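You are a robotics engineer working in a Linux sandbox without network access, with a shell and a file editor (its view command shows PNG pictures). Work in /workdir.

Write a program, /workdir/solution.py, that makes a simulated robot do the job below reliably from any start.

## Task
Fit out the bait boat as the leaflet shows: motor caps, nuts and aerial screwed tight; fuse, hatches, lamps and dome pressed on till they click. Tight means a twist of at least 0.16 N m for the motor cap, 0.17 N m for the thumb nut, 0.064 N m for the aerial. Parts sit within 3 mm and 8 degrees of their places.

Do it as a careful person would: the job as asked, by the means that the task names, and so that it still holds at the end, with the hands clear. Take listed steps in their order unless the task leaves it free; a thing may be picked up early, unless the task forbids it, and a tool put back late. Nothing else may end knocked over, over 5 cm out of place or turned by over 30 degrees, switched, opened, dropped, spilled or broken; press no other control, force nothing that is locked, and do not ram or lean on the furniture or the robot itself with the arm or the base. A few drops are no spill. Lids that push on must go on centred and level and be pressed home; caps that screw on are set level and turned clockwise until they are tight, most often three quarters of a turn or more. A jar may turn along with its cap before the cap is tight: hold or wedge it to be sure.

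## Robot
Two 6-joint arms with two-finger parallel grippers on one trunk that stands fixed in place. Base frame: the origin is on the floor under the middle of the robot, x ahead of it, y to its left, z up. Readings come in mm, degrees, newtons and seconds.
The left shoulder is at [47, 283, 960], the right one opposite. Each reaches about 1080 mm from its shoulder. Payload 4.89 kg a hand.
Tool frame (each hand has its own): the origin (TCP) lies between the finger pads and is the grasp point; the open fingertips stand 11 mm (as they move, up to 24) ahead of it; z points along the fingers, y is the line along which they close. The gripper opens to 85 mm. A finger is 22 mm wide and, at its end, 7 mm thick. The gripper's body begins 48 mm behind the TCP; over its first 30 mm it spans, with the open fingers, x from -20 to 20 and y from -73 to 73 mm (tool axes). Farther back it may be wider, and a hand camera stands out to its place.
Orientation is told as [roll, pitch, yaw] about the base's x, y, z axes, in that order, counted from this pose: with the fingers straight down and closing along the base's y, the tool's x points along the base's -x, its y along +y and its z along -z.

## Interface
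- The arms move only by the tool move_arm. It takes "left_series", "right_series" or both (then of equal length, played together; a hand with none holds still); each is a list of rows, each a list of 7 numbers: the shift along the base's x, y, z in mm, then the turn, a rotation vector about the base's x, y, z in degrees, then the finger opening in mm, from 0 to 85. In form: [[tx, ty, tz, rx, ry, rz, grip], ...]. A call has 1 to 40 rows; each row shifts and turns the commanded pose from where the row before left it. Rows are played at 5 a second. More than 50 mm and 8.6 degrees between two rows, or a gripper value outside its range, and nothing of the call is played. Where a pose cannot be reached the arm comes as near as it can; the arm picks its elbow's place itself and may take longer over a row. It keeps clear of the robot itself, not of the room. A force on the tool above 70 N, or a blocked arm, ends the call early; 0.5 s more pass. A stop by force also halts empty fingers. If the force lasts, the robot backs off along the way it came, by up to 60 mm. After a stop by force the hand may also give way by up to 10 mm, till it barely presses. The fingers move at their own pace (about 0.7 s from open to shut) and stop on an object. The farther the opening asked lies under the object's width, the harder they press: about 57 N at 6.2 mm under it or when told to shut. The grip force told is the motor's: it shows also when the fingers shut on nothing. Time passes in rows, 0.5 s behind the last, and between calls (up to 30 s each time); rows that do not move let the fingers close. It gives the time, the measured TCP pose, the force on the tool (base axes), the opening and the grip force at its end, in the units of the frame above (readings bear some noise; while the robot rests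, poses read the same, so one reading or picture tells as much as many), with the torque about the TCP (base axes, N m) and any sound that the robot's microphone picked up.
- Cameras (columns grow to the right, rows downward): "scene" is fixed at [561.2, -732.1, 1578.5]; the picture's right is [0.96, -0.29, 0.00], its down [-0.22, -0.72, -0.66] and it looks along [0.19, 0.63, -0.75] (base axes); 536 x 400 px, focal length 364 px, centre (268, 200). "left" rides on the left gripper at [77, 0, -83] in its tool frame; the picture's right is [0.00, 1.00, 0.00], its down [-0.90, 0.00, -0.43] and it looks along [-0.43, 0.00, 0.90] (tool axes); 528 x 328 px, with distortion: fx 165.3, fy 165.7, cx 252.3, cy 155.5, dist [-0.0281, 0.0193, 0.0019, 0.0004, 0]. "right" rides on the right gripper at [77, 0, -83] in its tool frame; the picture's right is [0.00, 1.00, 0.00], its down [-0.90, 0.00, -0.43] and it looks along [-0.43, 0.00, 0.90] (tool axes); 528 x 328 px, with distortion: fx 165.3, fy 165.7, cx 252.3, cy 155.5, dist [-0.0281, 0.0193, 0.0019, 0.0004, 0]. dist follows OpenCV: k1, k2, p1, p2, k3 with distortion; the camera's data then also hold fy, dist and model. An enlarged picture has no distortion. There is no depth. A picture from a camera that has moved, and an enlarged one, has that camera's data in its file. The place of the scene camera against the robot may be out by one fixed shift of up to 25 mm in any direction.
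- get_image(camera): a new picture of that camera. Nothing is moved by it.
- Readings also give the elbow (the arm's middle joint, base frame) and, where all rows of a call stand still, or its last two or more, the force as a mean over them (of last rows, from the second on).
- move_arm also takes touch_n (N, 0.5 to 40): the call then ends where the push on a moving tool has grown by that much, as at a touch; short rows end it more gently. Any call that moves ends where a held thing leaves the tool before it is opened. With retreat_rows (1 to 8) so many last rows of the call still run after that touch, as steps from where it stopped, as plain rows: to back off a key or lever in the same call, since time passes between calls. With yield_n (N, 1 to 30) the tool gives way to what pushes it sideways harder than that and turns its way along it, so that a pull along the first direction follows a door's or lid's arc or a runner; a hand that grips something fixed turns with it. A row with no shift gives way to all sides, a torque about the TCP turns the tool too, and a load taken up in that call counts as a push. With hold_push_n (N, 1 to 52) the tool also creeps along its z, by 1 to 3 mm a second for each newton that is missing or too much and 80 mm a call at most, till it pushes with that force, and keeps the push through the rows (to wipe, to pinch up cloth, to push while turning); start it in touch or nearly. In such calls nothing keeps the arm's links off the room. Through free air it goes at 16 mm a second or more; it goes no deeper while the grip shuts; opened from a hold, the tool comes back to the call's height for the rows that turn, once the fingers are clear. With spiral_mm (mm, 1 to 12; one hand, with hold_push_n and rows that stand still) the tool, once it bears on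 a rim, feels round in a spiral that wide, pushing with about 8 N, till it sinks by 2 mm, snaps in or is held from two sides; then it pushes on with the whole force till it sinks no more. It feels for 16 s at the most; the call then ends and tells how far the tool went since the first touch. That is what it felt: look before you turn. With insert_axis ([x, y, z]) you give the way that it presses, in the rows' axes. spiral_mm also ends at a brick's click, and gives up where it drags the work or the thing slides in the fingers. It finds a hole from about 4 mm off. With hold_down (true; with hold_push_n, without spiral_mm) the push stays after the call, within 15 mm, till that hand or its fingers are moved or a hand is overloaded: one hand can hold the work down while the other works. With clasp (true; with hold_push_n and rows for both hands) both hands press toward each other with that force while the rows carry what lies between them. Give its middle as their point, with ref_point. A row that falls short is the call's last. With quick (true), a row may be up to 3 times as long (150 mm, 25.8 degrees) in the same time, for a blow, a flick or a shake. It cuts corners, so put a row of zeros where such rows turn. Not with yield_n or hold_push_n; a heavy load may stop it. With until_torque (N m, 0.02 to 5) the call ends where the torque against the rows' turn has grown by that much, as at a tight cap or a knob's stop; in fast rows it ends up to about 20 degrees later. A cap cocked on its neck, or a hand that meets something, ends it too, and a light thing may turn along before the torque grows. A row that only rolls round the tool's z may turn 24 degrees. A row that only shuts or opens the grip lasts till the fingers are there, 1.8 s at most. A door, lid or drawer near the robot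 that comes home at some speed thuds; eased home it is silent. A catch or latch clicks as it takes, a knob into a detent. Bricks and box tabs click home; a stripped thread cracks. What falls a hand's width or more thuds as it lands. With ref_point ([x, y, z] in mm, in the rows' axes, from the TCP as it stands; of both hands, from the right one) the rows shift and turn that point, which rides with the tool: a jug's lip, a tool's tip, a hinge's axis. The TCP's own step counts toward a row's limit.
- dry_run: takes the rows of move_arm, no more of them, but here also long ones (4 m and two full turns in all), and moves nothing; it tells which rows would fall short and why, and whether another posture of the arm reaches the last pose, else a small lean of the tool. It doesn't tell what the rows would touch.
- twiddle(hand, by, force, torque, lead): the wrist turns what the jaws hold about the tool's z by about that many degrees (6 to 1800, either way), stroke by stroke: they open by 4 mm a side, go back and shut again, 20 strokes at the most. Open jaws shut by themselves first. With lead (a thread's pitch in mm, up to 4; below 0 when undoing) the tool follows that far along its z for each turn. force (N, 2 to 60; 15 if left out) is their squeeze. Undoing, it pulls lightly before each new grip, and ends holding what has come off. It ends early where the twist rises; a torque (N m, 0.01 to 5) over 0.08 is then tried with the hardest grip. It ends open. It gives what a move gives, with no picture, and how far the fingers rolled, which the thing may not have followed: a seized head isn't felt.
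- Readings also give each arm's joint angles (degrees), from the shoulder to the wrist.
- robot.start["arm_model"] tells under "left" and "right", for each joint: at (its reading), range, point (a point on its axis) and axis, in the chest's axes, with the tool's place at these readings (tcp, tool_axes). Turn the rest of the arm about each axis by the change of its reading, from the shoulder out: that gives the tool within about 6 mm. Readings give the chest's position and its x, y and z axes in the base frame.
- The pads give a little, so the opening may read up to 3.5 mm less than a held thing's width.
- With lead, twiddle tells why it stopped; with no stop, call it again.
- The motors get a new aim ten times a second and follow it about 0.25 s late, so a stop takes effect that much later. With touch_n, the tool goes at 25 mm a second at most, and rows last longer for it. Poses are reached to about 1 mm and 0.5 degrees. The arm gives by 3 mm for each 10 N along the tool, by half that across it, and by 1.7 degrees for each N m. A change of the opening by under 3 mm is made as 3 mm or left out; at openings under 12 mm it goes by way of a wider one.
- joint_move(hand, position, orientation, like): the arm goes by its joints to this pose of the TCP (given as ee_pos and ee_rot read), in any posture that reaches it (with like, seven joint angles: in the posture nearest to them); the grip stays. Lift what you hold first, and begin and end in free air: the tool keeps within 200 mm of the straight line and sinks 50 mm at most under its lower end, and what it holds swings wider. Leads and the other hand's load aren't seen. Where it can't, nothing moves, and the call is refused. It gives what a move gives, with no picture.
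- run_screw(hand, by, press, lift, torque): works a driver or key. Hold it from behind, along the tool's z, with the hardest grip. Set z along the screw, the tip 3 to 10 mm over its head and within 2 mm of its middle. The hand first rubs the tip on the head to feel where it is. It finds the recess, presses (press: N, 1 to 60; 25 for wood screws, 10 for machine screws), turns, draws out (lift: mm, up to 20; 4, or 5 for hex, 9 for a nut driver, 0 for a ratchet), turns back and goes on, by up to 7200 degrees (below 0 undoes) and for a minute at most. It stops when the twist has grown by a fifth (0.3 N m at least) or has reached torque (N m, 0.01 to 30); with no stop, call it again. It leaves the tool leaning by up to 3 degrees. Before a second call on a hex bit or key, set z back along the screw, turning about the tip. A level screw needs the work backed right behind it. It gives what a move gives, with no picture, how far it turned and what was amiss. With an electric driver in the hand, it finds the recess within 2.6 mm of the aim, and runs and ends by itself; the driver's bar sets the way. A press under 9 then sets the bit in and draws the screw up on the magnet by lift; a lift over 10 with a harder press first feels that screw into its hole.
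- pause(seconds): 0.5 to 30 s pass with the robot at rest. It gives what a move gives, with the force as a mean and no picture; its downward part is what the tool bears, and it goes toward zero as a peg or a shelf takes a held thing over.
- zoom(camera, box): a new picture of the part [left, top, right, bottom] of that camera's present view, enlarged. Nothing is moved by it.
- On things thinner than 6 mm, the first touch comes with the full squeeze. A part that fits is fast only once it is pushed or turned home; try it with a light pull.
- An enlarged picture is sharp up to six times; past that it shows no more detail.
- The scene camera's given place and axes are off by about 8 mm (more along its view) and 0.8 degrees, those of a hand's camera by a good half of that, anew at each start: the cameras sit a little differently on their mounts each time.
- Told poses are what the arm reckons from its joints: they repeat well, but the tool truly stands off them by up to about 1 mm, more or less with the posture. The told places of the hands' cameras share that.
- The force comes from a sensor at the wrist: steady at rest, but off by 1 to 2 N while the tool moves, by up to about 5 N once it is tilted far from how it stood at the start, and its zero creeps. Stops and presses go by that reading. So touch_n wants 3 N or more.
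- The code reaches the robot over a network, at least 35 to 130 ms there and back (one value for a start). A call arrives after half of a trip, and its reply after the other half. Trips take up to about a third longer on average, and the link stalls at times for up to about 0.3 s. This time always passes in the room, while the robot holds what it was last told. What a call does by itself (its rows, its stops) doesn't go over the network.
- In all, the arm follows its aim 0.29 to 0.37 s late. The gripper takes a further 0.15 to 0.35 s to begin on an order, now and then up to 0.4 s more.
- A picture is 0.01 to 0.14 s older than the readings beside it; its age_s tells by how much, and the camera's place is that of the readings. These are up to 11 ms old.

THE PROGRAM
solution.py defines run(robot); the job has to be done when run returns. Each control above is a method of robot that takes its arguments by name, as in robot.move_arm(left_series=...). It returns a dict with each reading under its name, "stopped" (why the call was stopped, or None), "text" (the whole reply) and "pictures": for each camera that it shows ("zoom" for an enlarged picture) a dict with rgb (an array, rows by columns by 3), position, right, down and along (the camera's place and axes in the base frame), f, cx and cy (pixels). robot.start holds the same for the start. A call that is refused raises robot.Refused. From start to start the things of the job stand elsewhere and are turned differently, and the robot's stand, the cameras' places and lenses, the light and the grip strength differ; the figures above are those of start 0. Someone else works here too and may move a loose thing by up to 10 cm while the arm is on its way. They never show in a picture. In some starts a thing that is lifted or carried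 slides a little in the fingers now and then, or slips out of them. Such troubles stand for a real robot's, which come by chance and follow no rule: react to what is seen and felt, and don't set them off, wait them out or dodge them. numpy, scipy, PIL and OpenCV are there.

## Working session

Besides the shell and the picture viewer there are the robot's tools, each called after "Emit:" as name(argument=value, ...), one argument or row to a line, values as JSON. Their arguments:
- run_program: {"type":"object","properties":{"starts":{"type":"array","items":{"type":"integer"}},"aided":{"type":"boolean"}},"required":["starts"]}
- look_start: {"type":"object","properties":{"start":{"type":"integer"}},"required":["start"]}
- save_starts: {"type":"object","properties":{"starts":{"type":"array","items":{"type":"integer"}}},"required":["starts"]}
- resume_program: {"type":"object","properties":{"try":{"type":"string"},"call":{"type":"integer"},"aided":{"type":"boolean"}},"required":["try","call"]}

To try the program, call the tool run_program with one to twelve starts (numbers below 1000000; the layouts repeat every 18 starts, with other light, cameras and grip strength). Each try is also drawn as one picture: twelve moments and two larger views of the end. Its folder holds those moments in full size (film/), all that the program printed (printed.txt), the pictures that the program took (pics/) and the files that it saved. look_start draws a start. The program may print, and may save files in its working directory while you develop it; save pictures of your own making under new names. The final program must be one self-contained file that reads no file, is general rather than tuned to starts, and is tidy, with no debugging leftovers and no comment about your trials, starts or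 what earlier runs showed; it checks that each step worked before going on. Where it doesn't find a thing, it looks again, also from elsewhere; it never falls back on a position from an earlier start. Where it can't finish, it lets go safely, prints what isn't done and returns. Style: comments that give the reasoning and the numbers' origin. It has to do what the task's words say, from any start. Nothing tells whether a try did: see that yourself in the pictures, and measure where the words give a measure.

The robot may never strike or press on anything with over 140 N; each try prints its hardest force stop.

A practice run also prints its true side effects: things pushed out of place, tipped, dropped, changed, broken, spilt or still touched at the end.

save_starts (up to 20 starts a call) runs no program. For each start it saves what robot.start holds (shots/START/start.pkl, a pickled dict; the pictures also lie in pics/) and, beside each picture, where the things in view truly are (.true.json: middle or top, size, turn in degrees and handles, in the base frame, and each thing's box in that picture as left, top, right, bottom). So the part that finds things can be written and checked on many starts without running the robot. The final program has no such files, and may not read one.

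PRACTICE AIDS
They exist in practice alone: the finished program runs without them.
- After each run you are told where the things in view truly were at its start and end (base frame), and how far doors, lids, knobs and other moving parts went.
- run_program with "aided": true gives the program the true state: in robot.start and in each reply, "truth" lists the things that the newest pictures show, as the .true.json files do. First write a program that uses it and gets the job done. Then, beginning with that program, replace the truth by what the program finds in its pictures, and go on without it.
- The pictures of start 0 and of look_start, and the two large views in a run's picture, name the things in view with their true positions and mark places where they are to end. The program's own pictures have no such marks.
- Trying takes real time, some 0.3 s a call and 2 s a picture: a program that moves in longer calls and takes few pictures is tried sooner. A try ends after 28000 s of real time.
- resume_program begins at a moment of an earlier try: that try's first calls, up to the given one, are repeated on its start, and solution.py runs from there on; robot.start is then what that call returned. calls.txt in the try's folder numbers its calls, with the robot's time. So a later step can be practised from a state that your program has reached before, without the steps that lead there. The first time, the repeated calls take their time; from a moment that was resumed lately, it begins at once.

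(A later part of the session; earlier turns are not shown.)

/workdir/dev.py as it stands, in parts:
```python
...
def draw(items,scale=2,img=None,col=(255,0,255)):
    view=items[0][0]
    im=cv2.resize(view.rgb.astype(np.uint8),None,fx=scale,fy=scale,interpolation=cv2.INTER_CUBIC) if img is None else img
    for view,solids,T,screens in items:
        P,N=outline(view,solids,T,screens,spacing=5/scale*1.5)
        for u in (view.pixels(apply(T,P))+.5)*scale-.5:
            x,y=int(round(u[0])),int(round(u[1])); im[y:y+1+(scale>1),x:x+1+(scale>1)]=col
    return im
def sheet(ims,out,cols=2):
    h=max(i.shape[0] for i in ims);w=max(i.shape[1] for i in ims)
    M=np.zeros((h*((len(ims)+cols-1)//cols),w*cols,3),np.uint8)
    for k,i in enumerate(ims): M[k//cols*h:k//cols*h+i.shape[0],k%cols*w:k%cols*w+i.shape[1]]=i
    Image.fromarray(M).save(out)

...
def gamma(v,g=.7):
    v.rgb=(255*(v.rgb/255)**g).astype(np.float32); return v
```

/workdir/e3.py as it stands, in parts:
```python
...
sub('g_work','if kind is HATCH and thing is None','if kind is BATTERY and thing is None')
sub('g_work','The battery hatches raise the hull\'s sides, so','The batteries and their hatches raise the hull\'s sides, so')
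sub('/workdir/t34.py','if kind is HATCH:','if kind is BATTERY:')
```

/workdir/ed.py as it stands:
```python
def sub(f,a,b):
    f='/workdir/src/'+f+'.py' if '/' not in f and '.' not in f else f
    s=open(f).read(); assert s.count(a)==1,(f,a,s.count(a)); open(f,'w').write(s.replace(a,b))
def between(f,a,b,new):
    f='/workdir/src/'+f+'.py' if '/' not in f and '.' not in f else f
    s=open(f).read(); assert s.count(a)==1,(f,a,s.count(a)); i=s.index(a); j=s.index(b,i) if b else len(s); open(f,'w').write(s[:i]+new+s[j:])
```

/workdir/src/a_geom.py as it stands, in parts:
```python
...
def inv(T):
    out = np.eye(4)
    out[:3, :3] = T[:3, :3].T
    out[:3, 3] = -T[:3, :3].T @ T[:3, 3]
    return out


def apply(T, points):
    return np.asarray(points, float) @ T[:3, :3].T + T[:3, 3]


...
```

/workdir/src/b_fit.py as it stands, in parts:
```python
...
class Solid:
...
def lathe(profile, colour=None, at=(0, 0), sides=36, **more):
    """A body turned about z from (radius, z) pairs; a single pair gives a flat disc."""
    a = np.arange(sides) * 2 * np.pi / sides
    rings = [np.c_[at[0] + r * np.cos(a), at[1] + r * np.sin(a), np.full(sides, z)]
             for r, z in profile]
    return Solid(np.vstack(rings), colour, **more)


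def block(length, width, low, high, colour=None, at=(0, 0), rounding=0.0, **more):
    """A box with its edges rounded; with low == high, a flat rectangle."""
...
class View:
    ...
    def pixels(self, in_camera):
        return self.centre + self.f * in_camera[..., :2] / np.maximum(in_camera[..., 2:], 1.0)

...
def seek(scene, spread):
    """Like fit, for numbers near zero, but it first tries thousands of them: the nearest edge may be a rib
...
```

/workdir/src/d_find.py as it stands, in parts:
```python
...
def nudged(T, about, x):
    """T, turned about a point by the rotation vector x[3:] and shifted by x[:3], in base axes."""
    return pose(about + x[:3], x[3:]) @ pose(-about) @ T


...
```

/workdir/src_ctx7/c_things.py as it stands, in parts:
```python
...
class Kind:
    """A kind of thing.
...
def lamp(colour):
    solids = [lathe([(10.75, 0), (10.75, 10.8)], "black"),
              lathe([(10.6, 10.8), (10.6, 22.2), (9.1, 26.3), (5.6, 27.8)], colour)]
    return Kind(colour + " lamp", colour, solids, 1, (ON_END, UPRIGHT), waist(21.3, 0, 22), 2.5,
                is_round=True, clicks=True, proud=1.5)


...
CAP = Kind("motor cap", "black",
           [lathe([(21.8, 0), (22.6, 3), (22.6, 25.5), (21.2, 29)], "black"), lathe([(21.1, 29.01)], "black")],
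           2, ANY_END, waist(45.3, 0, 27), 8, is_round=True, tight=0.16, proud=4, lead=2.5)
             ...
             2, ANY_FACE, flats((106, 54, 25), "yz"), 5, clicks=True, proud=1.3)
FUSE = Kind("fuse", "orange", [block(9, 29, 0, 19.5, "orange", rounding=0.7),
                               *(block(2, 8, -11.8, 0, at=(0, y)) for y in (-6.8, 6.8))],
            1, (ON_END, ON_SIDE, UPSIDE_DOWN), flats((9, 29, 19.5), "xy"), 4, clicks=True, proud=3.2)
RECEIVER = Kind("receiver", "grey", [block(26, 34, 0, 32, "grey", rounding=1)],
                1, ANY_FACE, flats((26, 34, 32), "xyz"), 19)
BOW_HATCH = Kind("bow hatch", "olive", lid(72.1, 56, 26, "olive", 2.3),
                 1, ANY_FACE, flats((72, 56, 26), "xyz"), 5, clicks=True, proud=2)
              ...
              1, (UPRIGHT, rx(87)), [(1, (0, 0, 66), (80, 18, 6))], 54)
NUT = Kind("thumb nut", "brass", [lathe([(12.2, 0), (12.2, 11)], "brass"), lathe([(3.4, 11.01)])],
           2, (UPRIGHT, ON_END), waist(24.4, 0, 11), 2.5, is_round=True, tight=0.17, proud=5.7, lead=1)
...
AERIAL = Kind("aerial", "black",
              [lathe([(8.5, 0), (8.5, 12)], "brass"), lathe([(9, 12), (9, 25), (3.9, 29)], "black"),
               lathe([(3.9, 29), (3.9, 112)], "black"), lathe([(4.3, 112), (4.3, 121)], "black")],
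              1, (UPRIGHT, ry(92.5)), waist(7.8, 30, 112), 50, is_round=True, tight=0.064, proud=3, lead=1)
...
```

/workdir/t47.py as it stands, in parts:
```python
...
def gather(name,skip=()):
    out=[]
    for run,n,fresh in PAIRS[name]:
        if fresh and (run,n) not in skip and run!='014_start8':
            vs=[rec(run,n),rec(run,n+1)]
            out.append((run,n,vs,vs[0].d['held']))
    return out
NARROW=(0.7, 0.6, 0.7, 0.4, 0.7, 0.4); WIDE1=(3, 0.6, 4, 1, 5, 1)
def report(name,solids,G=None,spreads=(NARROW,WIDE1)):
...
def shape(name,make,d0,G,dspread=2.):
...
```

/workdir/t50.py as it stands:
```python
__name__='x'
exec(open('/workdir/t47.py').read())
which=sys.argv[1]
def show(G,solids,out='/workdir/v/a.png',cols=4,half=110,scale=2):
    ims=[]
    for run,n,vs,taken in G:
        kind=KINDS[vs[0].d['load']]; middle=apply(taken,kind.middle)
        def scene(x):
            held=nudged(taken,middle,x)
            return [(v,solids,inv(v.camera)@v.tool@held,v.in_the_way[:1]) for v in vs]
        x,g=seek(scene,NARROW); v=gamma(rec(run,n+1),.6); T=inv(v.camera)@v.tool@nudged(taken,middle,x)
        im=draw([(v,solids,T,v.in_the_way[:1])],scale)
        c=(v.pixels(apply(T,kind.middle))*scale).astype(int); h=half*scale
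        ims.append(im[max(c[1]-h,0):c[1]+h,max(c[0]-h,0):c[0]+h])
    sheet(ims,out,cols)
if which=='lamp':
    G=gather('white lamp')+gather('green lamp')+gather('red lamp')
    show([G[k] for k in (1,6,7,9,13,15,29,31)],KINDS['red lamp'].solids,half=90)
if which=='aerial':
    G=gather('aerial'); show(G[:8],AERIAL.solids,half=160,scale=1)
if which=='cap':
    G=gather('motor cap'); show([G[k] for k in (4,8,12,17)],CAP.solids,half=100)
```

View /workdir/v/a.png

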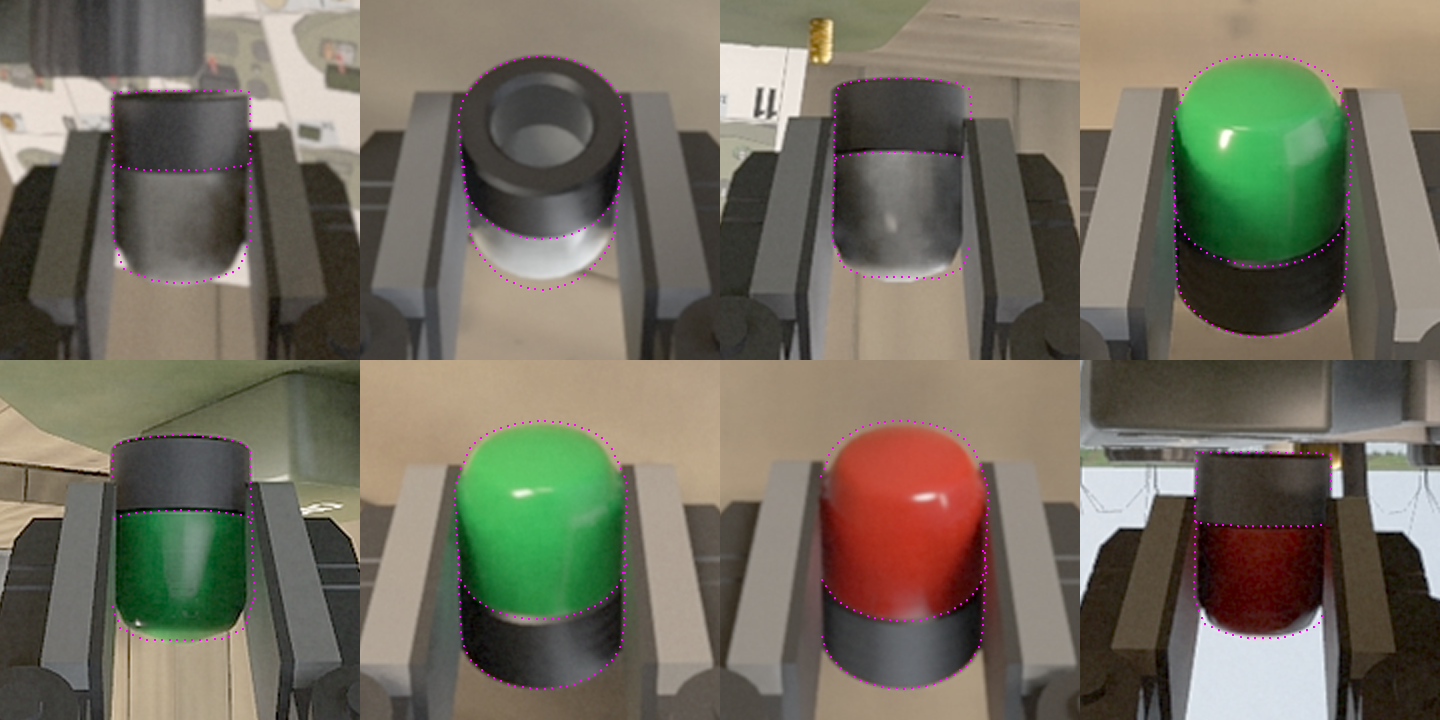

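```bash
cd /workdir && cat > t51.py <<'EOF'
import sys; sys.argv=['x','none']
exec(open('/workdir/t50.py').read())
def summary(name,solids,G):
    kind=KINDS[name]; R=[]
    for run,n,vs,taken in G:
        middle=apply(taken,kind.middle)
        def scene(x):
            held=nudged(taken,middle,x)
            return [(v,solids,inv(v.camera)@v.tool@held,v.in_the_way[:1]) for v in vs]
        (a,ga),(b,gb)=[seek(scene,sp) for sp in (NARROW,WIDE1)]
        R.append([ga,gb,*a,*b])
    R=np.array(R)
    print(name,'narrow share',np.percentile(R[:,0],[0,10,50]).round(2),'gain',np.percentile(R[:,1]-R[:,0],[50,90,100]).round(2),'narrow',R[:,2:8].mean(0),R[:,2:8].std(0),'wide',R[:,8:].mean(0),R[:,8:].std(0))
G=gather('white lamp')+gather('green lamp')+gather('red lamp')
def make(d):
    return [lathe([(d['r0']-0.4,0),(d['r0'],0.5),(d['r0'],d['h0'])],'black'),lathe([(d['r1'],d['h0']),(d['r2'],d['h2']),(d['r3'],d['h3']),(d['r4'],d['h4'])],'red')]
summary('red lamp',KINDS['red lamp'].solids,G)
d=shape('red lamp',make,dict(r0=10.75,h0=10.8,r1=10.6,r2=10.4,h2=22,r3=8.5,h3=26,r4=4,h4=28),G)
summary('red lamp',make(d),G)
G=[g for g in gather('motor cap') if g[3][2,2]<-.9]
def make(d):
    return [lathe([(d['r0'],0),(d['r1'],d['h1']),(d['r1'],d['h2']),(d['r3'],29)],'black'),lathe([(d['r4'],29.01)],'black')]
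summary('motor cap',CAP.solids,G)
d=shape('motor cap',make,dict(r0=21.8,r1=22.6,h1=3,h2=25.5,r3=21.2,r4=21.1),G)
summary('motor cap',make(d),G)
G=gather('thumb nut')
def make(d):
    return [lathe([(d['r0'],0),(d['r1'],1),(d['r1'],10),(d['r3'],11)],'brass'),lathe([(d['r4'],11.01)])]
summary('thumb nut',NUT.solids,G)
d=shape('thumb nut',make,dict(r0=11.8,r1=12.2,r3=11.8,r4=3.4),G)
summary('thumb nut',make(d),G)
EOF
time python3 t51.py; python3 t50.py aerial
```

```text
red lamp narrow share [0.75 0.76 0.86] gain [0.03 0.15 0.21] narrow [-0.21  0.04 -0.16  0.   -0.06  0.01] [0.99 0.77 0.56 0.03 0.24 0.04] wide [-0.85  0.    0.78 -0.01 -0.1  -0.01] [1.59 0.76 1.25 0.15 2.7  0.17]
share 0.8263807 med 0.5137409406354567
r0=10.73(0.03), h0=11.44(0.09), r1=10.75(0.04), r2=10.36(0.04), h2=22.58(0.23), r3=7.96(0.18), h3=26.70(0.17), r4=2.74(0.62), h4=28.85(0.19)
[-0.27  0.06 -0.23  0.   -0.01 -0.  ] [0.69 0.62 0.54 0.03 0.23 0.04]
red lamp narrow share [0.76 0.85 0.92] gain [0.01 0.09 0.14] narrow [-0.02  0.03 -0.19  0.   -0.12 -0.  ] [1.02 0.75 0.58 0.03 0.29 0.04] wide [-0.04  0.02 -0.24  0.03 -0.53  0.02] [1.41 0.75 1.26 0.19 1.85 0.22]
motor cap narrow share [0.74 0.81 0.84] gain [0.08 0.14 0.17] narrow [-0.11  0.24 -0.51  0.02  0.32  0.  ] [0.46 0.58 0.34 0.09 0.4  0.01] wide [ 0.86  0.24 -1.36 -0.    1.27  0.02] [0.81 0.57 0.55 0.2  0.22 0.04]
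share 0.9505446 med 0.14862465911264125
r0=22.84(0.05), r1=23.04(0.05), h1=3.68(1.71), h2=23.05(0.35), r3=21.11(0.04), r4=21.10(0.04)
[-0.35  0.23 -0.36  0.01  0.08  0.  ] [0.7  0.58 0.48 0.09 0.21 0.01]
motor cap narrow share [0.9  0.92 0.96] gain [0.   0.01 0.01] narrow [-0.36  0.24 -0.33  0.01  0.06 -0.  ] [0.71 0.58 0.49 0.1  0.21 0.01] wide [-0.37  0.24 -0.32  0.01  0.06  0.  ] [0.79 0.58 0.57 0.17 0.22 0.04]
thumb nut narrow share [0.8  0.82 0.91] gain [0.03 0.11 0.2 ] narrow [-0.38  0.11  0.1   0.01 -0.08  0.  ] [0.7  0.78 0.43 0.01 0.09 0.  ] wide [-1.23  0.11  1.13  0.02 -1.59  0.01] [1.09 0.77 0.46 0.09 0.61 0.01]
share 0.9528895 med 0.2750132037991004
r0=12.11(0.05), r1=12.06(0.05), r3=11.97(0.04), r4=3.83(0.03)
[-0.33  0.09 -0.26 -0.01  0.03 -0.  ] [0.79 0.77 0.39 0.02 0.09 0.  ]
thumb nut narrow share [0.91 0.93 0.96] gain [0.   0.02 0.02] narrow [-0.36  0.09 -0.22 -0.01  0.04  0.  ] [0.8  0.78 0.38 0.02 0.09 0.  ] wide [-0.4   0.09 -0.18 -0.03  0.16 -0.  ] [1.05 0.78 0.41 0.11 0.37 0.02]
real	0m46.119s
user	1m27.118s
sys	0m0.575s
```

View /workdir/v/a.png

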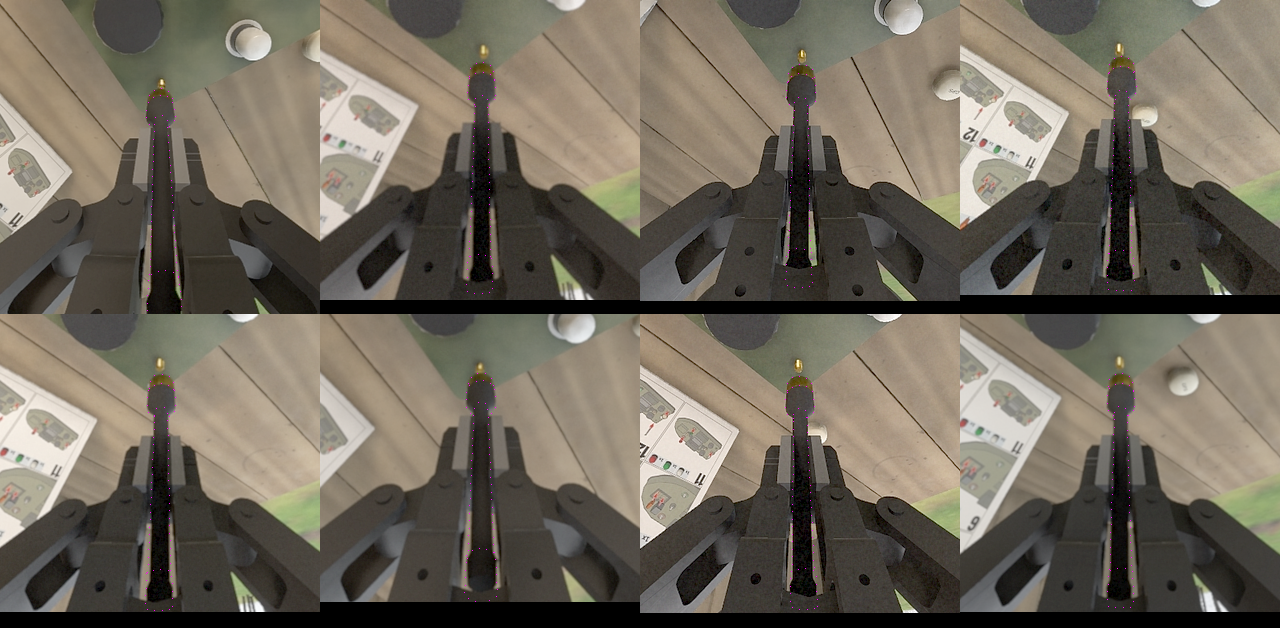

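```bash
cd /workdir && cat > t52.py <<'EOF'
import sys; sys.argv=['x','none']
exec(open('/workdir/t51.py').read().split("G=gather('white lamp')")[0])
G=gather('aerial')
def make(d):
    return [lathe([(d['r0'], 0), (d['r0'], d['h0'])], "brass"), lathe([(d['r1'], d['h0']), (d['r2'], d['h1']), (d['r3'], d['h2'])], "black"),
               lathe([(d['r3'], d['h2']), (d['r4'], 112)], "black"), lathe([(4.5, 112), (4.5, 121)], "black",outline=False)]
d0=dict(r0=8.5,h0=12,r1=9,r2=8.9,h1=25,r3=3.9,h2=29,r4=3.9)
summary('aerial',AERIAL.solids,G); summary('aerial',make(d0),G)
d=shape('aerial',make,d0,G)
summary('aerial',make(d),G); report('aerial',make(d),G)
ims=[]
for run,n,vs,taken in G[:8]:
        kind=AERIAL; middle=apply(taken,kind.middle); solids=make(d)
        def scene(x):
            held=nudged(taken,middle,x)
            return [(v,solids,inv(v.camera)@v.tool@held,v.in_the_way[:1]) for v in vs]
        x,g=seek(scene,NARROW); v=gamma(rec(run,n+1),.5); T=inv(v.camera)@v.tool@nudged(taken,middle,x)
        im=draw([(v,solids,T,v.in_the_way[:1])],4)
        c=(v.pixels(apply(T,(0,0,22)))*4).astype(int); h=180
        ims.append(im[max(c[1]-h,0):c[1]+h,max(c[0]-h,0):c[0]+h])
sheet(ims,'/workdir/v/a.png',4)
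EOF
time python3 t52.py
```

```text
aerial narrow share [0.67 0.67 0.8 ] gain [0.07 0.12 0.16] narrow [-0.45  0.2  -0.02 -0.04 -0.27  0.04] [0.2  0.26 0.13 0.31 0.23 0.05] wide [-0.98  0.25  1.93  0.03 -0.63  0.03] [2.39 0.4  1.19 0.66 2.51 0.15]
aerial narrow share [0.71 0.73 0.85] gain [0.05 0.12 0.12] narrow [-0.43  0.24 -0.09  0.02 -0.29  0.04] [0.27 0.25 0.09 0.34 0.15 0.04] wide [-1.69  0.25  1.46  0.02  0.45  0.04] [1.74 0.26 1.36 0.51 1.75 0.1 ]
share 0.8706388 med 0.3355053539710246
r0=8.23(0.22), h0=13.18(0.64), r1=8.95(0.25), r2=8.77(0.28), h1=25.07(0.71), r3=4.31(0.12), h2=29.18(1.31), r4=3.38(0.06)
[-0.17  0.13 -0.06 -0.05 -0.12  0.04] [0.22 0.28 0.12 0.3  0.17 0.07]
aerial narrow share [0.79 0.82 0.89] gain [0.   0.02 0.02] narrow [-0.19  0.16 -0.05 -0.06 -0.15  0.05] [0.24 0.28 0.16 0.33 0.2  0.08] wide [-0.    0.14  0.07 -0.08 -0.62  0.06] [0.52 0.28 1.56 0.42 0.35 0.1 ]
016_start14 96 up in tool [-0.  0. -1.] [-0.13  0.2  -0.1   0.48 -0.2  -0.  ] 0.89 | [ 0.34  0.14 -0.61  0.61 -0.56 -0.  ] 0.88 | 
016_start15 93 up in tool [-0.3 -0.  -1. ] [-0.11  0.72  0.1   0.27 -0.04 -0.08] 0.83 | [-0.68  0.68  1.49  0.33 -0.1  -0.11] 0.81 | 
016_start16 94 up in tool [-0.3  0.  -1. ] [-0.6   0.36 -0.28 -0.4  -0.52  0.1 ] 0.89 | [ 0.    0.39 -1.02 -0.46 -1.25  0.11] 0.91 | 
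016_start17 100 up in tool [-0.3 -0.  -1. ] [-0.13 -0.12 -0.12 -0.42 -0.11  0.11] 0.91 | [ 0.5  -0.11 -1.16 -0.54 -0.53  0.15] 0.89 | 
017_start33 97 up in tool [-0.3  0.  -1. ] [-0.21 -0.04  0.    0.25 -0.16 -0.07] 0.85 | [-0.26 -0.07  0.8   0.3  -0.63 -0.08] 0.86 | 
017_start33 118 up in tool [-0.  0. -1.] [ 0.16 -0.18  0.26  0.2   0.24 -0.  ] 0.89 | [-0.57 -0.23  3.21  0.24 -0.27 -0.  ] 0.90 | 
017_start35 91 up in tool [-0.3 -0.  -1. ] [ 0.1   0.04 -0.06 -0.33 -0.03  0.09] 0.89 | [ 0.94  0.03 -0.83 -0.44 -0.82  0.12] 0.88 | 
017_start44 102 up in tool [-0.3  0.  -1. ] [-0.24 -0.03  0.   -0.32 -0.16  0.08] 0.79 | [-0.54 -0.    0.92 -0.39 -0.34  0.09] 0.80 | 
017_start54 94 up in tool [-0.5 -0.  -0.9] [-0.57  0.45 -0.28 -0.28 -0.34  0.16] 0.85 | [ 0.22  0.38 -2.13 -0.4  -1.06  0.23] 0.87 | 
real	0m15.251s
user	0m28.051s
sys	0m0.513s
```

View /workdir/v/a.png

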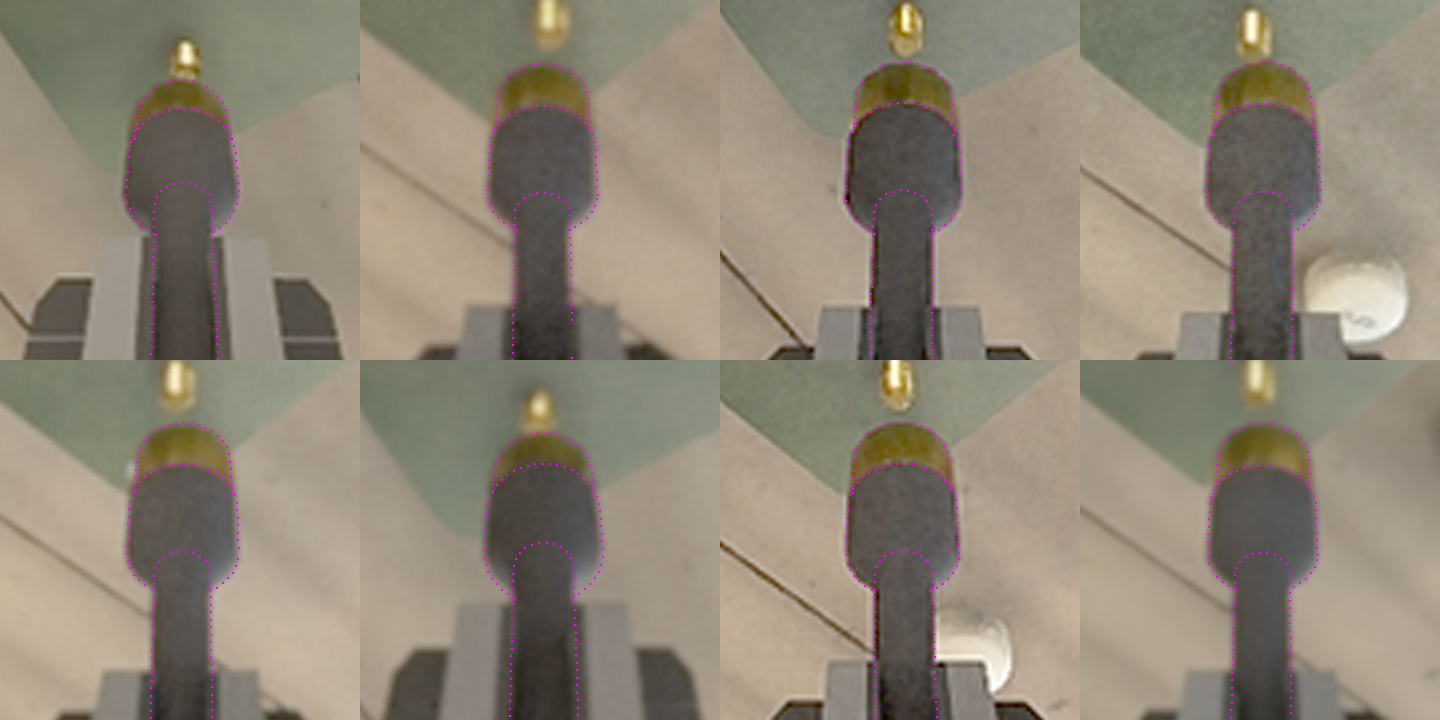

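```bash
cd /workdir && cat > t53.py <<'EOF'
import sys; sys.argv=['x','none']
exec(open('/workdir/t51.py').read().split("G=gather('white lamp')")[0])
G=gather('aerial')
A=[lathe([(8.3, 0), (8.3, 13)], "brass"), lathe([(8.9, 13), (8.8, 25), (4.3, 29)], "black"),
               lathe([(4.3, 29), (3.4, 112)], "black"), lathe([(4.3, 112), (4.3, 121)], "black")]
summary('aerial',A,G)
G=gather('white lamp')+gather('green lamp')+gather('red lamp')
def make(d):
    return [lathe([(d['r0'],0),(d['r0'],d['h0'])],'black'),lathe([(d['r1'],d['h0']),(d['r2'],d['h2']),(d['r3'],d['h3']),(d['r4'],d['h4']),(0.1,29)],'red')]
d=dict(r0=10.73,h0=11.4,r1=10.75,r2=10.36,h2=22.5,r3=7.96,h3=26.7,r4=4,h4=28.5)
for k in range(2):
    d=shape('red lamp',make,d,G)
summary('red lamp',make(d),G)
report('red lamp',make(d),G)
for name in ['motor','battery','fuse','hopper','handle','dome','battery hatch','bow hatch']:
    summary(name,KINDS[name].solids,gather(name))
EOF
time python3 t53.py
```

```text
aerial narrow share [0.73 0.74 0.81] gain [0.02 0.05 0.06] narrow [-0.25  0.16 -0.06 -0.07 -0.13  0.05] [0.22 0.28 0.14 0.35 0.24 0.08] wide [-0.39  0.15  1.22 -0.09 -0.7   0.06] [0.62 0.28 1.29 0.43 0.73 0.11]
share 0.8542144 med 0.5047030423977118
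r0=10.71(0.03), h0=11.31(0.08), r1=10.81(0.04), r2=10.39(0.05), h2=22.42(0.23), r3=7.96(0.19), h3=26.55(0.17), r4=4.05(1.03), h4=28.17(0.35)
[-0.28  0.05 -0.23  0.   -0.    0.  ] [0.68 0.66 0.51 0.03 0.24 0.04]
share 0.85440594 med 0.49792445819771525
r0=10.71(0.03), h0=11.31(0.08), r1=10.81(0.04), r2=10.39(0.05), h2=22.41(0.23), r3=7.97(0.19), h3=26.54(0.18), r4=4.21(1.05), h4=28.11(0.34)
[-0.28  0.05 -0.23  0.   -0.    0.  ] [0.68 0.66 0.5  0.03 0.23 0.04]
red lamp narrow share [0.82 0.89 0.93] gain [0.   0.04 0.1 ] narrow [-0.03  0.03 -0.16 -0.   -0.08 -0.  ] [1.02 0.75 0.57 0.03 0.29 0.04] wide [-0.15  0.02 -0.06  0.01 -0.46  0.02] [1.41 0.75 1.08 0.16 1.75 0.2 ]
016_start14 80 up in tool [ 0.7  0.  -0.7] [ 1.91  1.17  0.25  0.03 -0.98  0.03] 0.95 | [ 0.95  1.15  1.4   0.24 -5.14  0.29] 0.97 | 
016_start15 80 up in tool [-0.9  0.  -0.5] [-1.18 -0.04 -0.53 -0.01  0.1   0.02] 0.94 | [-2.06 -0.05  0.61 -0.11  0.59  0.29] 0.91 | 
016_start16 84 up in tool [ 0.7  0.  -0.7] [-0.39  1.09 -0.79  0.07 -0.4   0.07] 0.96 | [-0.34  1.09 -0.86  0.23 -0.56  0.26] 0.96 | 
016_start17 82 up in tool [ 0.7  0.  -0.7] [ 0.27 -1.57 -0.39 -0.03 -0.18 -0.02] 0.98 | [-1.   -1.54  1.07 -0.11 -5.3  -0.16] 0.98 | 
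017_start33 82 up in tool [-0.9  0.  -0.5] [-0.57  0.05 -0.2   0.02  0.16 -0.03] 0.89 | [-1.48 -0.05  0.95  0.05  1.33 -0.03] 0.93 | 
017_start35 80 up in tool [-0.7  0.  -0.7] [ 0.06 -0.28  0.28 -0.   -0.18  0.  ] 0.89 | [-0.37 -0.26  0.76 -0.09 -1.37  0.1 ] 0.88 | 
017_start44 83 up in tool [-1.   0.   0.3] [-1.09  0.37  0.01  0.01  0.39  0.02] 0.90 | [-1.68  0.38  0.73  0.    1.2   0.04] 0.91 | 
017_start44 86 up in tool [-0.7  0.  -0.7] [-0.11  0.12  0.1   0.01 -0.11 -0.01] 0.82 | [-2.1   0.43  2.1  -0.09 -3.09  0.03] 0.92 | 
017_start54 80 up in tool [-0.7  0.  -0.7] [-0.86  0.16 -0.26  0.02 -0.02 -0.01] 0.93 | [-1.95  0.15  1.23 -0.08 -0.85  0.12] 0.91 | 
016_start14 84 up in tool [1. 0. 0.] [-1.91 -0.14 -0.77  0.01 -0.36 -0.13] 0.96 | [-2.31 -0.16 -0.4   0.06 -1.72 -0.47] 0.97 | 
016_start14 87 up in tool [ 0.7  0.  -0.7] [ 2.12  0.73  0.88  0.03 -0.04  0.03] 0.93 | [ 2.76  0.72  0.09  0.01  1.07 -0.02] 0.94 | 
016_start15 83 up in tool [1. 0. 0.] [-1.31  0.45 -2.01  0.   -0.02 -0.01] 0.96 | [-0.48  0.42 -3.01  0.02  0.12 -0.36] 0.95 | 
016_start15 86 up in tool [ 0.7  0.  -0.7] [-0.04  1.15 -0.01  0.06 -0.02  0.05] 0.89 | [ 0.54  1.18 -0.44  0.21  2.62  0.15] 0.93 | 
016_start16 87 up in tool [-0.7  0.  -0.7] [-0.77 -0.27 -0.16 -0.02  0.21  0.03] 0.90 | [-2.04 -0.47  1.33 -0.04 -0.48  0.02] 0.92 | 
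016_start17 86 up in tool [ 0.7  0.  -0.7] [ 0.37 -0.97  0.09 -0.06  0.06 -0.05] 0.96 | [ 0.52 -0.97 -0.11 -0.24  0.32 -0.2 ] 0.96 | 
017_start33 86 up in tool [1. 0. 0.] [-1.08 -0.23 -0.37  0.01 -0.2   0.  ] 0.96 | [-1.33 -0.22 -0.13  0.06 -1.21  0.04] 0.95 | 
017_start33 89 up in tool [ 0.7  0.  -0.7] [-0.41 -0.61 -0.41 -0.   -0.12 -0.01] 0.93 | [-0.38 -0.61 -0.47  0.05 -0.12  0.  ] 0.92 | 
017_start35 84 up in tool [ 0.7  0.  -0.7] [ 1.81  0.83  1.04 -0.01  0.11 -0.01] 0.96 | [2.26 0.78 0.42 0.08 0.89 0.06] 0.95 | 
017_start44 89 up in tool [1. 0. 0.] [-1.06  0.31 -0.82  0.   -0.24  0.  ] 0.92 | [-1.03  0.3  -1.02  0.01 -2.28  0.03] 0.93 | 
017_start44 92 up in tool [ 0.7  0.  -0.7] [ 0.04 -0.78 -0.31 -0.06  0.06 -0.06] 0.94 | [ 0.94 -0.81 -1.5  -0.2   1.19 -0.2 ] 0.92 | 
017_start54 86 up in tool [ 0.7  0.  -0.7] [0.92 1.07 0.44 0.03 0.1  0.03] 0.89 | [ 1.5   1.08 -0.33  0.3   1.39  0.3 ] 0.93 | 
016_start14 90 up in tool [1. 0. 0.] [ 1.36  0.75 -0.13  0.01 -0.36 -0.02] 0.99 | [ 1.8   0.77 -0.66  0.03 -1.17 -0.19] 0.99 | 
016_start14 93 up in tool [ 0.7  0.  -0.7] [ 0.06  0.39 -0.7  -0.02 -0.27 -0.02] 0.89 | [ 0.68  0.35 -1.56  0.06  0.39  0.06] 0.88 | 
016_start15 89 up in tool [ 0.7  0.  -0.7] [-0.87  0.13 -0.67  0.04  0.37  0.04] 0.88 | [-0.19  0.14 -1.62  0.11  1.38  0.1 ] 0.88 | 
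016_start16 90 up in tool [ 0.7  0.  -0.7] [-0.36  0.3  -0.24 -0.04  0.41 -0.05] 0.92 | [-0.36  0.27 -0.51 -0.03 -0.7  -0.02] 0.92 | 
016_start17 94 up in tool [1. 0. 0.] [-0.45 -0.84 -0.13  0.   -0.2  -0.01] 0.99 | [-0.58 -0.82  0.   -0.02 -0.81 -0.01] 0.99 | 
016_start17 97 up in tool [ 0.7  0.  -0.7] [ 1.23 -0.47  0.88 -0.02  0.24 -0.01] 0.91 | [ 1.7  -0.41  0.24 -0.49  1.15 -0.47] 0.94 | 
017_start33 93 up in tool [ 0.7  0.  -0.7] [ 0.86 -1.59 -0.21 -0.01 -0.54 -0.01] 0.88 | [ 1.33 -1.63 -0.86  0.17 -0.39  0.19] 0.91 | 
017_start35 87 up in tool [-0.9  0.  -0.5] [ 0.18  0.    0.12  0.   -0.09 -0.01] 0.90 | [-0.03  0.01  0.25 -0.04 -0.83  0.06] 0.90 | 
017_start44 95 up in tool [1. 0. 0.] [-1.03 -0.77 -0.47 -0.   -0.06  0.04] 0.94 | [-1.28 -0.75 -0.22  0.   -0.41  0.09] 0.96 | 
017_start44 98 up in tool [ 0.7  0.  -0.7] [ 1.57 -0.68  0.17 -0.07 -0.57 -0.06] 0.89 | [ 2.14 -0.79 -0.99  0.36 -2.3   0.36] 0.84 | 
017_start54 90 up in tool [-0.9  0.  -0.5] [-0.16  1.11  0.32 -0.03  0.17  0.05] 0.90 | [-0.96  1.    1.58 -0.08  0.23  0.16] 0.92 | 
motor narrow share [0.82 0.85 0.88] gain [-0.01  0.03  0.05] narrow [ 0.04  0.2  -0.52  0.04  0.12  0.  ] [0.42 0.55 0.32 0.21 0.38 0.  ] wide [ 0.4   0.18 -1.01  0.1   0.17  0.  ] [0.62 0.58 0.63 0.56 0.59 0.01]
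battery narrow share [0.98 0.99 0.99] gain [-0.    0.    0.01] narrow [ 0.33  0.52 -1.04  0.02 -0.03  0.08] [0.74 0.51 0.45 0.11 0.23 0.12] wide [ 0.45  0.52 -1.24  0.03 -0.    0.09] [0.81 0.48 0.52 0.25 0.26 0.14]
fuse narrow share [0.75 0.77 0.89] gain [0.02 0.08 0.09] narrow [-0.26  0.01 -0.   -0.03 -0.06  0.01] [1.04 0.62 0.5  0.04 0.27 0.06] wide [-1.08  0.03  1.44 -0.03  1.35 -0.02] [1.51 0.66 1.28 0.22 1.98 0.24]
hopper narrow share [0.71 0.75 0.8 ] gain [-0.    0.03  0.08] narrow [ 0.19 -0.41 -0.12 -0.14  0.32 -0.08] [0.51 0.43 0.34 0.09 0.41 0.15] wide [ 0.37 -0.25 -0.22 -0.38  0.31 -0.13] [0.66 0.41 0.66 0.42 0.97 0.31]
handle narrow share [0.82 0.83 0.87] gain [0.02 0.04 0.05] narrow [ 0.03 -0.24  0.25  0.25 -0.08 -0.11] [0.66 0.64 0.16 0.32 0.49 0.24] wide [-0.98 -0.29  1.26  0.4   1.08 -0.04] [1.31 0.55 0.24 0.57 0.31 0.23]
dome narrow share [0.84 0.85 0.89] gain [0.01 0.04 0.06] narrow [-0.18  0.32  0.02 -0.01 -0.01  0.  ] [0.89 0.69 0.27 0.03 0.08 0.  ] wide [-0.15  0.31  0.01 -0.1  -0.87  0.02] [1.05 0.7  0.5  0.13 1.65 0.02]
battery hatch narrow share [0.73 0.77 0.84] gain [0.   0.02 0.03] narrow [ 0.13  0.16 -0.05  0.07  0.27 -0.09] [0.76 0.8  1.05 0.1  0.36 0.19] wide [-0.02  0.16 -0.01  0.07  0.3  -0.09] [0.93 0.8  1.21 0.39 0.46 0.22]
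bow hatch narrow share [0.76 0.77 0.82] gain [0.03 0.07 0.07] narrow [-0.21  0.21 -0.26 -0.01  0.37 -0.08] [0.77 0.63 1.1  0.09 0.55 0.16] wide [-0.49  0.25 -0.2  -0.41  1.04 -0.13] [0.96 0.6  1.19 0.36 0.32 0.23]
real	1m13.159s
user	2m16.788s
sys	0m0.671s
```

```bash
cd /workdir && cat > t54.py <<'EOF'
import sys; sys.argv=['x','none']
exec(open('/workdir/t51.py').read().split("G=gather('white lamp')")[0])
G=gather('fuse')
def make(d):
    pts=[(sx*(d['a']/2-i),sy*(d['b']/2-i),z) for sx in(-1,1) for sy in(-1,1) for i,z in ((d['c'],0),(0,d['c']),(0,d['h']-d['c']),(d['c'],d['h']))]
    return [Solid(pts,'orange'),*(block(d['t'],d['w'],-d['l'],0,at=(0,y*d['y'])) for y in (-1,1))]
d=shape('fuse',make,dict(a=9,b=29,h=19.5,c=.4,t=2,w=8,l=11.8,y=6.8),G)
summary('fuse',make(d),G)
show(G[:12],make(d),half=90)
G=gather('receiver')
for a,b,c,ch in ((26,33.6,2.3,3),(26.4,33.5,2.4,3.2),(26,34,2.3,3)):
    S=[Solid([*block(a,b,ch,32).points,*block(a-2*c,b-2*c,0,0).points],'grey')]
    summary('receiver',S,G)
    S=[Solid([*block(a,b,ch-.5,32,rounding=.7).points,*block(a-2*c,b-2*c,0,0).points],'grey')]
    summary('receiver',S,G)
EOF
time python3 t54.py
```

```text
share 0.8380168 med 0.4068292154344146
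a=8.76(0.21), b=28.03(0.09), h=19.47(0.09), c=0.26(0.17), t=0.79(0.25), w=8.01(0.08), l=11.99(0.10), y=6.81(0.04)
[-0.45 -0.03 -0.27 -0.01 -0.    0.01] [0.84 0.65 0.55 0.05 0.2  0.08]
fuse narrow share [0.85 0.86 0.91] gain [0.01 0.02 0.04] narrow [-0.18  0.04 -0.16 -0.01 -0.11  0.02] [1.02 0.66 0.58 0.06 0.25 0.09] wide [-0.26  0.04 -0.07 -0.03  0.15  0.06] [1.07 0.67 1.43 0.17 1.72 0.22]
receiver narrow share [0.85 0.86 0.9 ] gain [0.01 0.05 0.05] narrow [ 0.1   0.07  0.28  0.06 -0.04 -0.03] [0.71 0.6  0.31 0.09 0.09 0.08] wide [ 0.04  0.07  0.41  0.17 -0.37 -0.07] [0.94 0.57 0.61 0.34 0.78 0.22]
receiver narrow share [0.86 0.87 0.89] gain [-0.01  0.01  0.04] narrow [ 0.36  0.06 -0.34  0.04  0.12 -0.03] [0.69 0.62 0.29 0.07 0.14 0.08] wide [ 0.57  0.08 -0.57  0.14 -0.34 -0.11] [0.96 0.57 0.62 0.3  0.9  0.23]
receiver narrow share [0.81 0.86 0.94] gain [-0.    0.05  0.07] narrow [-0.03  0.07  0.54  0.05 -0.2  -0.01] [0.68 0.62 0.31 0.09 0.15 0.07] wide [-0.07  0.07  0.68  0.18 -1.26 -0.04] [0.93 0.58 0.63 0.41 0.76 0.18]
receiver narrow share [0.81 0.87 0.93] gain [-0.    0.06  0.06] narrow [ 0.18  0.05 -0.02  0.03 -0.03 -0.02] [0.65 0.64 0.26 0.06 0.14 0.06] wide [ 0.5   0.08 -0.34  0.19 -1.35 -0.05] [0.92 0.57 0.59 0.39 0.81 0.17]
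receiver narrow share [0.81 0.82 0.87] gain [0.04 0.07 0.11] narrow [-0.05  0.02  0.46  0.03  0.03 -0.04] [0.69 0.57 0.33 0.08 0.12 0.09] wide [-0.45  0.06  0.96  0.13  1.29 -0.06] [0.96 0.57 0.68 0.26 0.61 0.26]
receiver narrow share [0.82 0.83 0.87] gain [0.   0.04 0.1 ] narrow [ 0.21  0.05 -0.17  0.04  0.21 -0.04] [0.71 0.58 0.33 0.09 0.13 0.09] wide [ 0.03  0.04  0.04  0.05  1.4  -0.1 ] [0.98 0.57 0.69 0.28 0.86 0.24]
real	0m29.435s
user	0m54.704s
sys	0m0.543s
```

View /workdir/v/a.png

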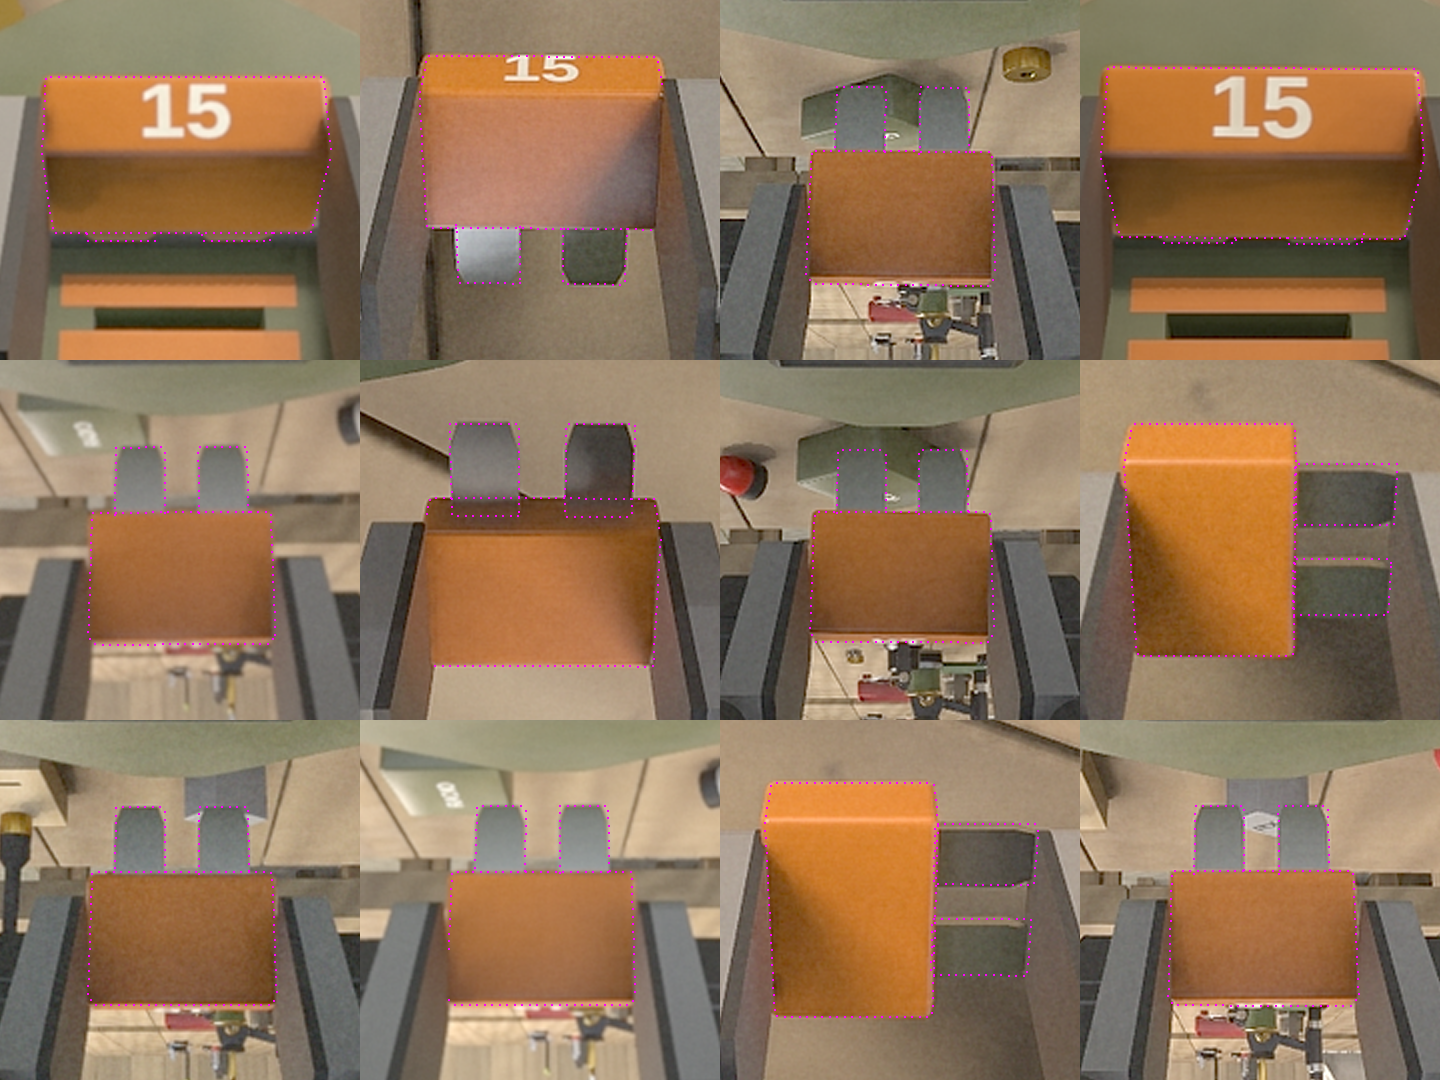

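```bash
cd /workdir && rm -rf src_ctx8 && cp -r src src_ctx8 && cat > e5.py <<'EOF'
from ed import *
sub('c_things','''    solids = [lathe([(10.75, 0), (10.75, 10.8)], "black"),
              lathe([(10.6, 10.8), (10.6, 22.2), (9.1, 26.3), (5.6, 27.8)], colour)]''',
'''    solids = [lathe([(10.7, 0), (10.7, 11.3)], "black"),
              lathe([(10.8, 11.3), (10.4, 22.4), (8, 26.5), (4.2, 28.1), (0.5, 28.8)], colour)]''')
sub('c_things','''[lathe([(21.8, 0), (22.6, 3), (22.6, 25.5), (21.2, 29)], "black"), lathe([(21.1, 29.01)], "black")],''',
'''[lathe([(22.85, 0), (23, 3), (23, 23.2), (21.1, 29)], "black"), lathe([(21.1, 29.01)], "black")],''')
sub('c_things','''[block(9, 29, 0, 19.5, "orange", rounding=0.7),
                               *(block(2, 8, -11.8, 0, at=(0, y)) for y in (-6.8, 6.8))],''',
'''[block(8.9, 28.2, 0, 19.5, "orange", rounding=0.4),
                               *(block(1, 8, -12, 0, at=(0, y)) for y in (-6.8, 6.8))],''')
sub('c_things','''RECEIVER = Kind("receiver", "grey", [block(26, 34, 0, 32, "grey", rounding=1)],''',
'''RECEIVER = Kind("receiver", "grey",
                [Solid([*block(26, 33.6, 2.5, 32, rounding=0.7).points, *block(21.4, 29, 0, 0).points], "grey")],''')
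sub('c_things','''[lathe([(12.2, 0), (12.2, 11)], "brass"), lathe([(3.4, 11.01)])]''','''[lathe([(12.1, 0), (12, 11)], "brass"), lathe([(3.8, 11.01)])]''')
sub('c_things','''[lathe([(8.5, 0), (8.5, 12)], "brass"), lathe([(9, 12), (9, 25), (3.9, 29)], "black"),
               lathe([(3.9, 29), (3.9, 112)], "black"),''','''[lathe([(8.3, 0), (8.3, 13)], "brass"), lathe([(8.9, 13), (8.8, 25), (4.3, 29)], "black"),
               lathe([(4.3, 29), (3.4, 112)], "black"),''')
EOF
python3 e5.py && head -30 runs/017_start33/log.txt | cut -c1-200; grep -h "gripped" runs/01[67]*/log.txt | awk '{print $5, $3}' | sort -n | awk '{a[$1]=a[$1]" "$2} END{for(k in a) print k":"a[k]}' | cut -c1-150 | sort -n; cat mklay.py | head -40
```

```text
   0.0 key 607.3
   9.8    [v001]
   9.8 hull guess 0.52 [711.75  21.44 830.  ]
  14.1    [v002]
  14.1    [v003]
  18.0    [v004]
  22.1    [v005]
  29.9    [v006]
  38.5    [v007]
  38.5 calibrated left 0 0.92 [-0.02 -1.35 -2.6   0.13  0.29  0.17 -3.13  2.9   3.08 -0.02] [ 0.46 -2.32 -2.38  0.    0.22  0.14 -3.15  2.93  2.7  -0.04]
  48.4    [v008]
  48.4    [v009]
  52.3    [v010]
  56.2    [v011]
  64.0    [v012]
  72.6    [v013]
  72.6 calibrated right 0 0.95 [ 3.   -1.55  1.47  0.23  0.24  0.13 -1.11 -0.21 -0.8   0.04] [ 1.76 -0.89  0.98  0.29  0.42  0.17 -1.09 -0.26 -0.17  0.1 ]
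  72.6 found handle [(np.float64(0.33), 0.91), (np.float64(0.33), 0.9), (np.float64(0.15), 0.63)]
  72.6 found battery hatch [(np.float64(0.64), 0.95), (np.float64(0.58), 0.91), (np.float64(0.57), 0.9)]
  72.6 found battery hatch [(np.float64(0.58), 0.91), (np.float64(0.57), 0.9), (np.float64(0.2), 0.63)]
  72.6 found hopper [(np.float64(0.34), 0.81)]
  72.6 found battery [(np.float64(0.59), 0.96), (np.float64(0.59), 0.96), (np.float64(0.58), 0.97)]
  72.6 found battery [(np.float64(0.58), 0.97)]
  72.6 found block [(np.float64(0.2), 0.76)]
  72.6 aerial on block 0.83
  72.6 found bow hatch [(np.float64(0.57), 0.92), (np.float64(0.57), 0.92)]
  72.6 found motor cap [(np.float64(0.7), 0.99), (np.float64(0.46), 0.91)]
  72.6 found motor cap [(np.float64(0.46), 0.91)]
  72.6 found dome [(np.float64(0.49), 0.92)]
  72.6 found motor [(np.float64(0.47), 0.93), (np.float64(0.42), 0.86)]
7.8: 8.4 8.4 8.4 8.4 8.4 8.4 8.4 8.5 8.6
18: 17.5 17.5 17.5 17.6 17.6 17.6 18.0 18.0
21.3: 20.6 20.6 20.7 20.8 20.8 20.8 20.8 20.8 20.8 20.8 20.8 20.9 20.9 20.9 20.9 20.9 21.1 21.2 21.2 21.2 21.3 21.3 21.5 21.6 21.6 21.6 21.8 21.8 22.0
24.4: 0.0 23.9 24.0 24.0 24.3 24.4 24.5 24.5 24.7 24.7 24.8 24.8 24.8 24.8 24.8 25.0 25.0
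27.0: 24.3 24.8
28: 27.6 27.7 27.7 28.0 28.0 28.0 28.0 28.0 28.0 28.0 28.0 28.0 28.1 28.1 28.1 28.1
29: 28.7 28.7 28.8 28.8 28.8 28.8 28.8 28.9 28.9 28.9
33.0: 31.9 32.0
34: 0.0 0.0 33.8 33.8 33.8 33.8 33.8 33.8 33.9 33.9 33.9 33.9 33.9 33.9 34.0 34.0 34.0 34.0 34.0 34.0 34.0 34.0 34.0 34.0 34.0 34.0
37.6: 36.8 36.9 37.5 37.6 38.0 38.0 38.1
39.0: 34.0
42.0: 42.4
45.3: 44.4 44.8 44.8 44.9 45.1 45.2 45.2 45.5 45.6 45.6 45.6 45.6 45.6 46.0 46.0 46.0
51.4: 51.4 51.5 51.5 51.6 51.6 51.6 51.7 51.7 52.1
54: 53.8 53.8 53.9 53.9 54.0 54.0 54.0 54.0 54.0 54.0 54.0 54.0 54.0 54.0 54.0 54.0
56: 55.9 55.9 56.0 56.0 56.0 56.0 56.2
72: 72.0
exec(open('/workdir/dev.py').read())
import json
L={k%18:v for k,v in pickle.load(open('found10.pkl','rb')).items()}
for run in sorted(glob.glob('runs/01[2-9]_start*')+glob.glob('runs/02*_start*')):
    for n in range(14,30):
        f=f'{run}/v{n:03d}.pkl'
        if not os.path.exists(f): break
        d=pickle.load(open(f,'rb'))
        if len(d['things'])>=23 and not any(t[2] is not None or t[3] for t in d['things']):
            L[int(run.split('start')[1])%18]=[(t[0],t[1]) for t in d['things']]; break
pickle.dump(L,open('layouts.pkl','wb')); print({k:len(v) for k,v in sorted(L.items())})
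```

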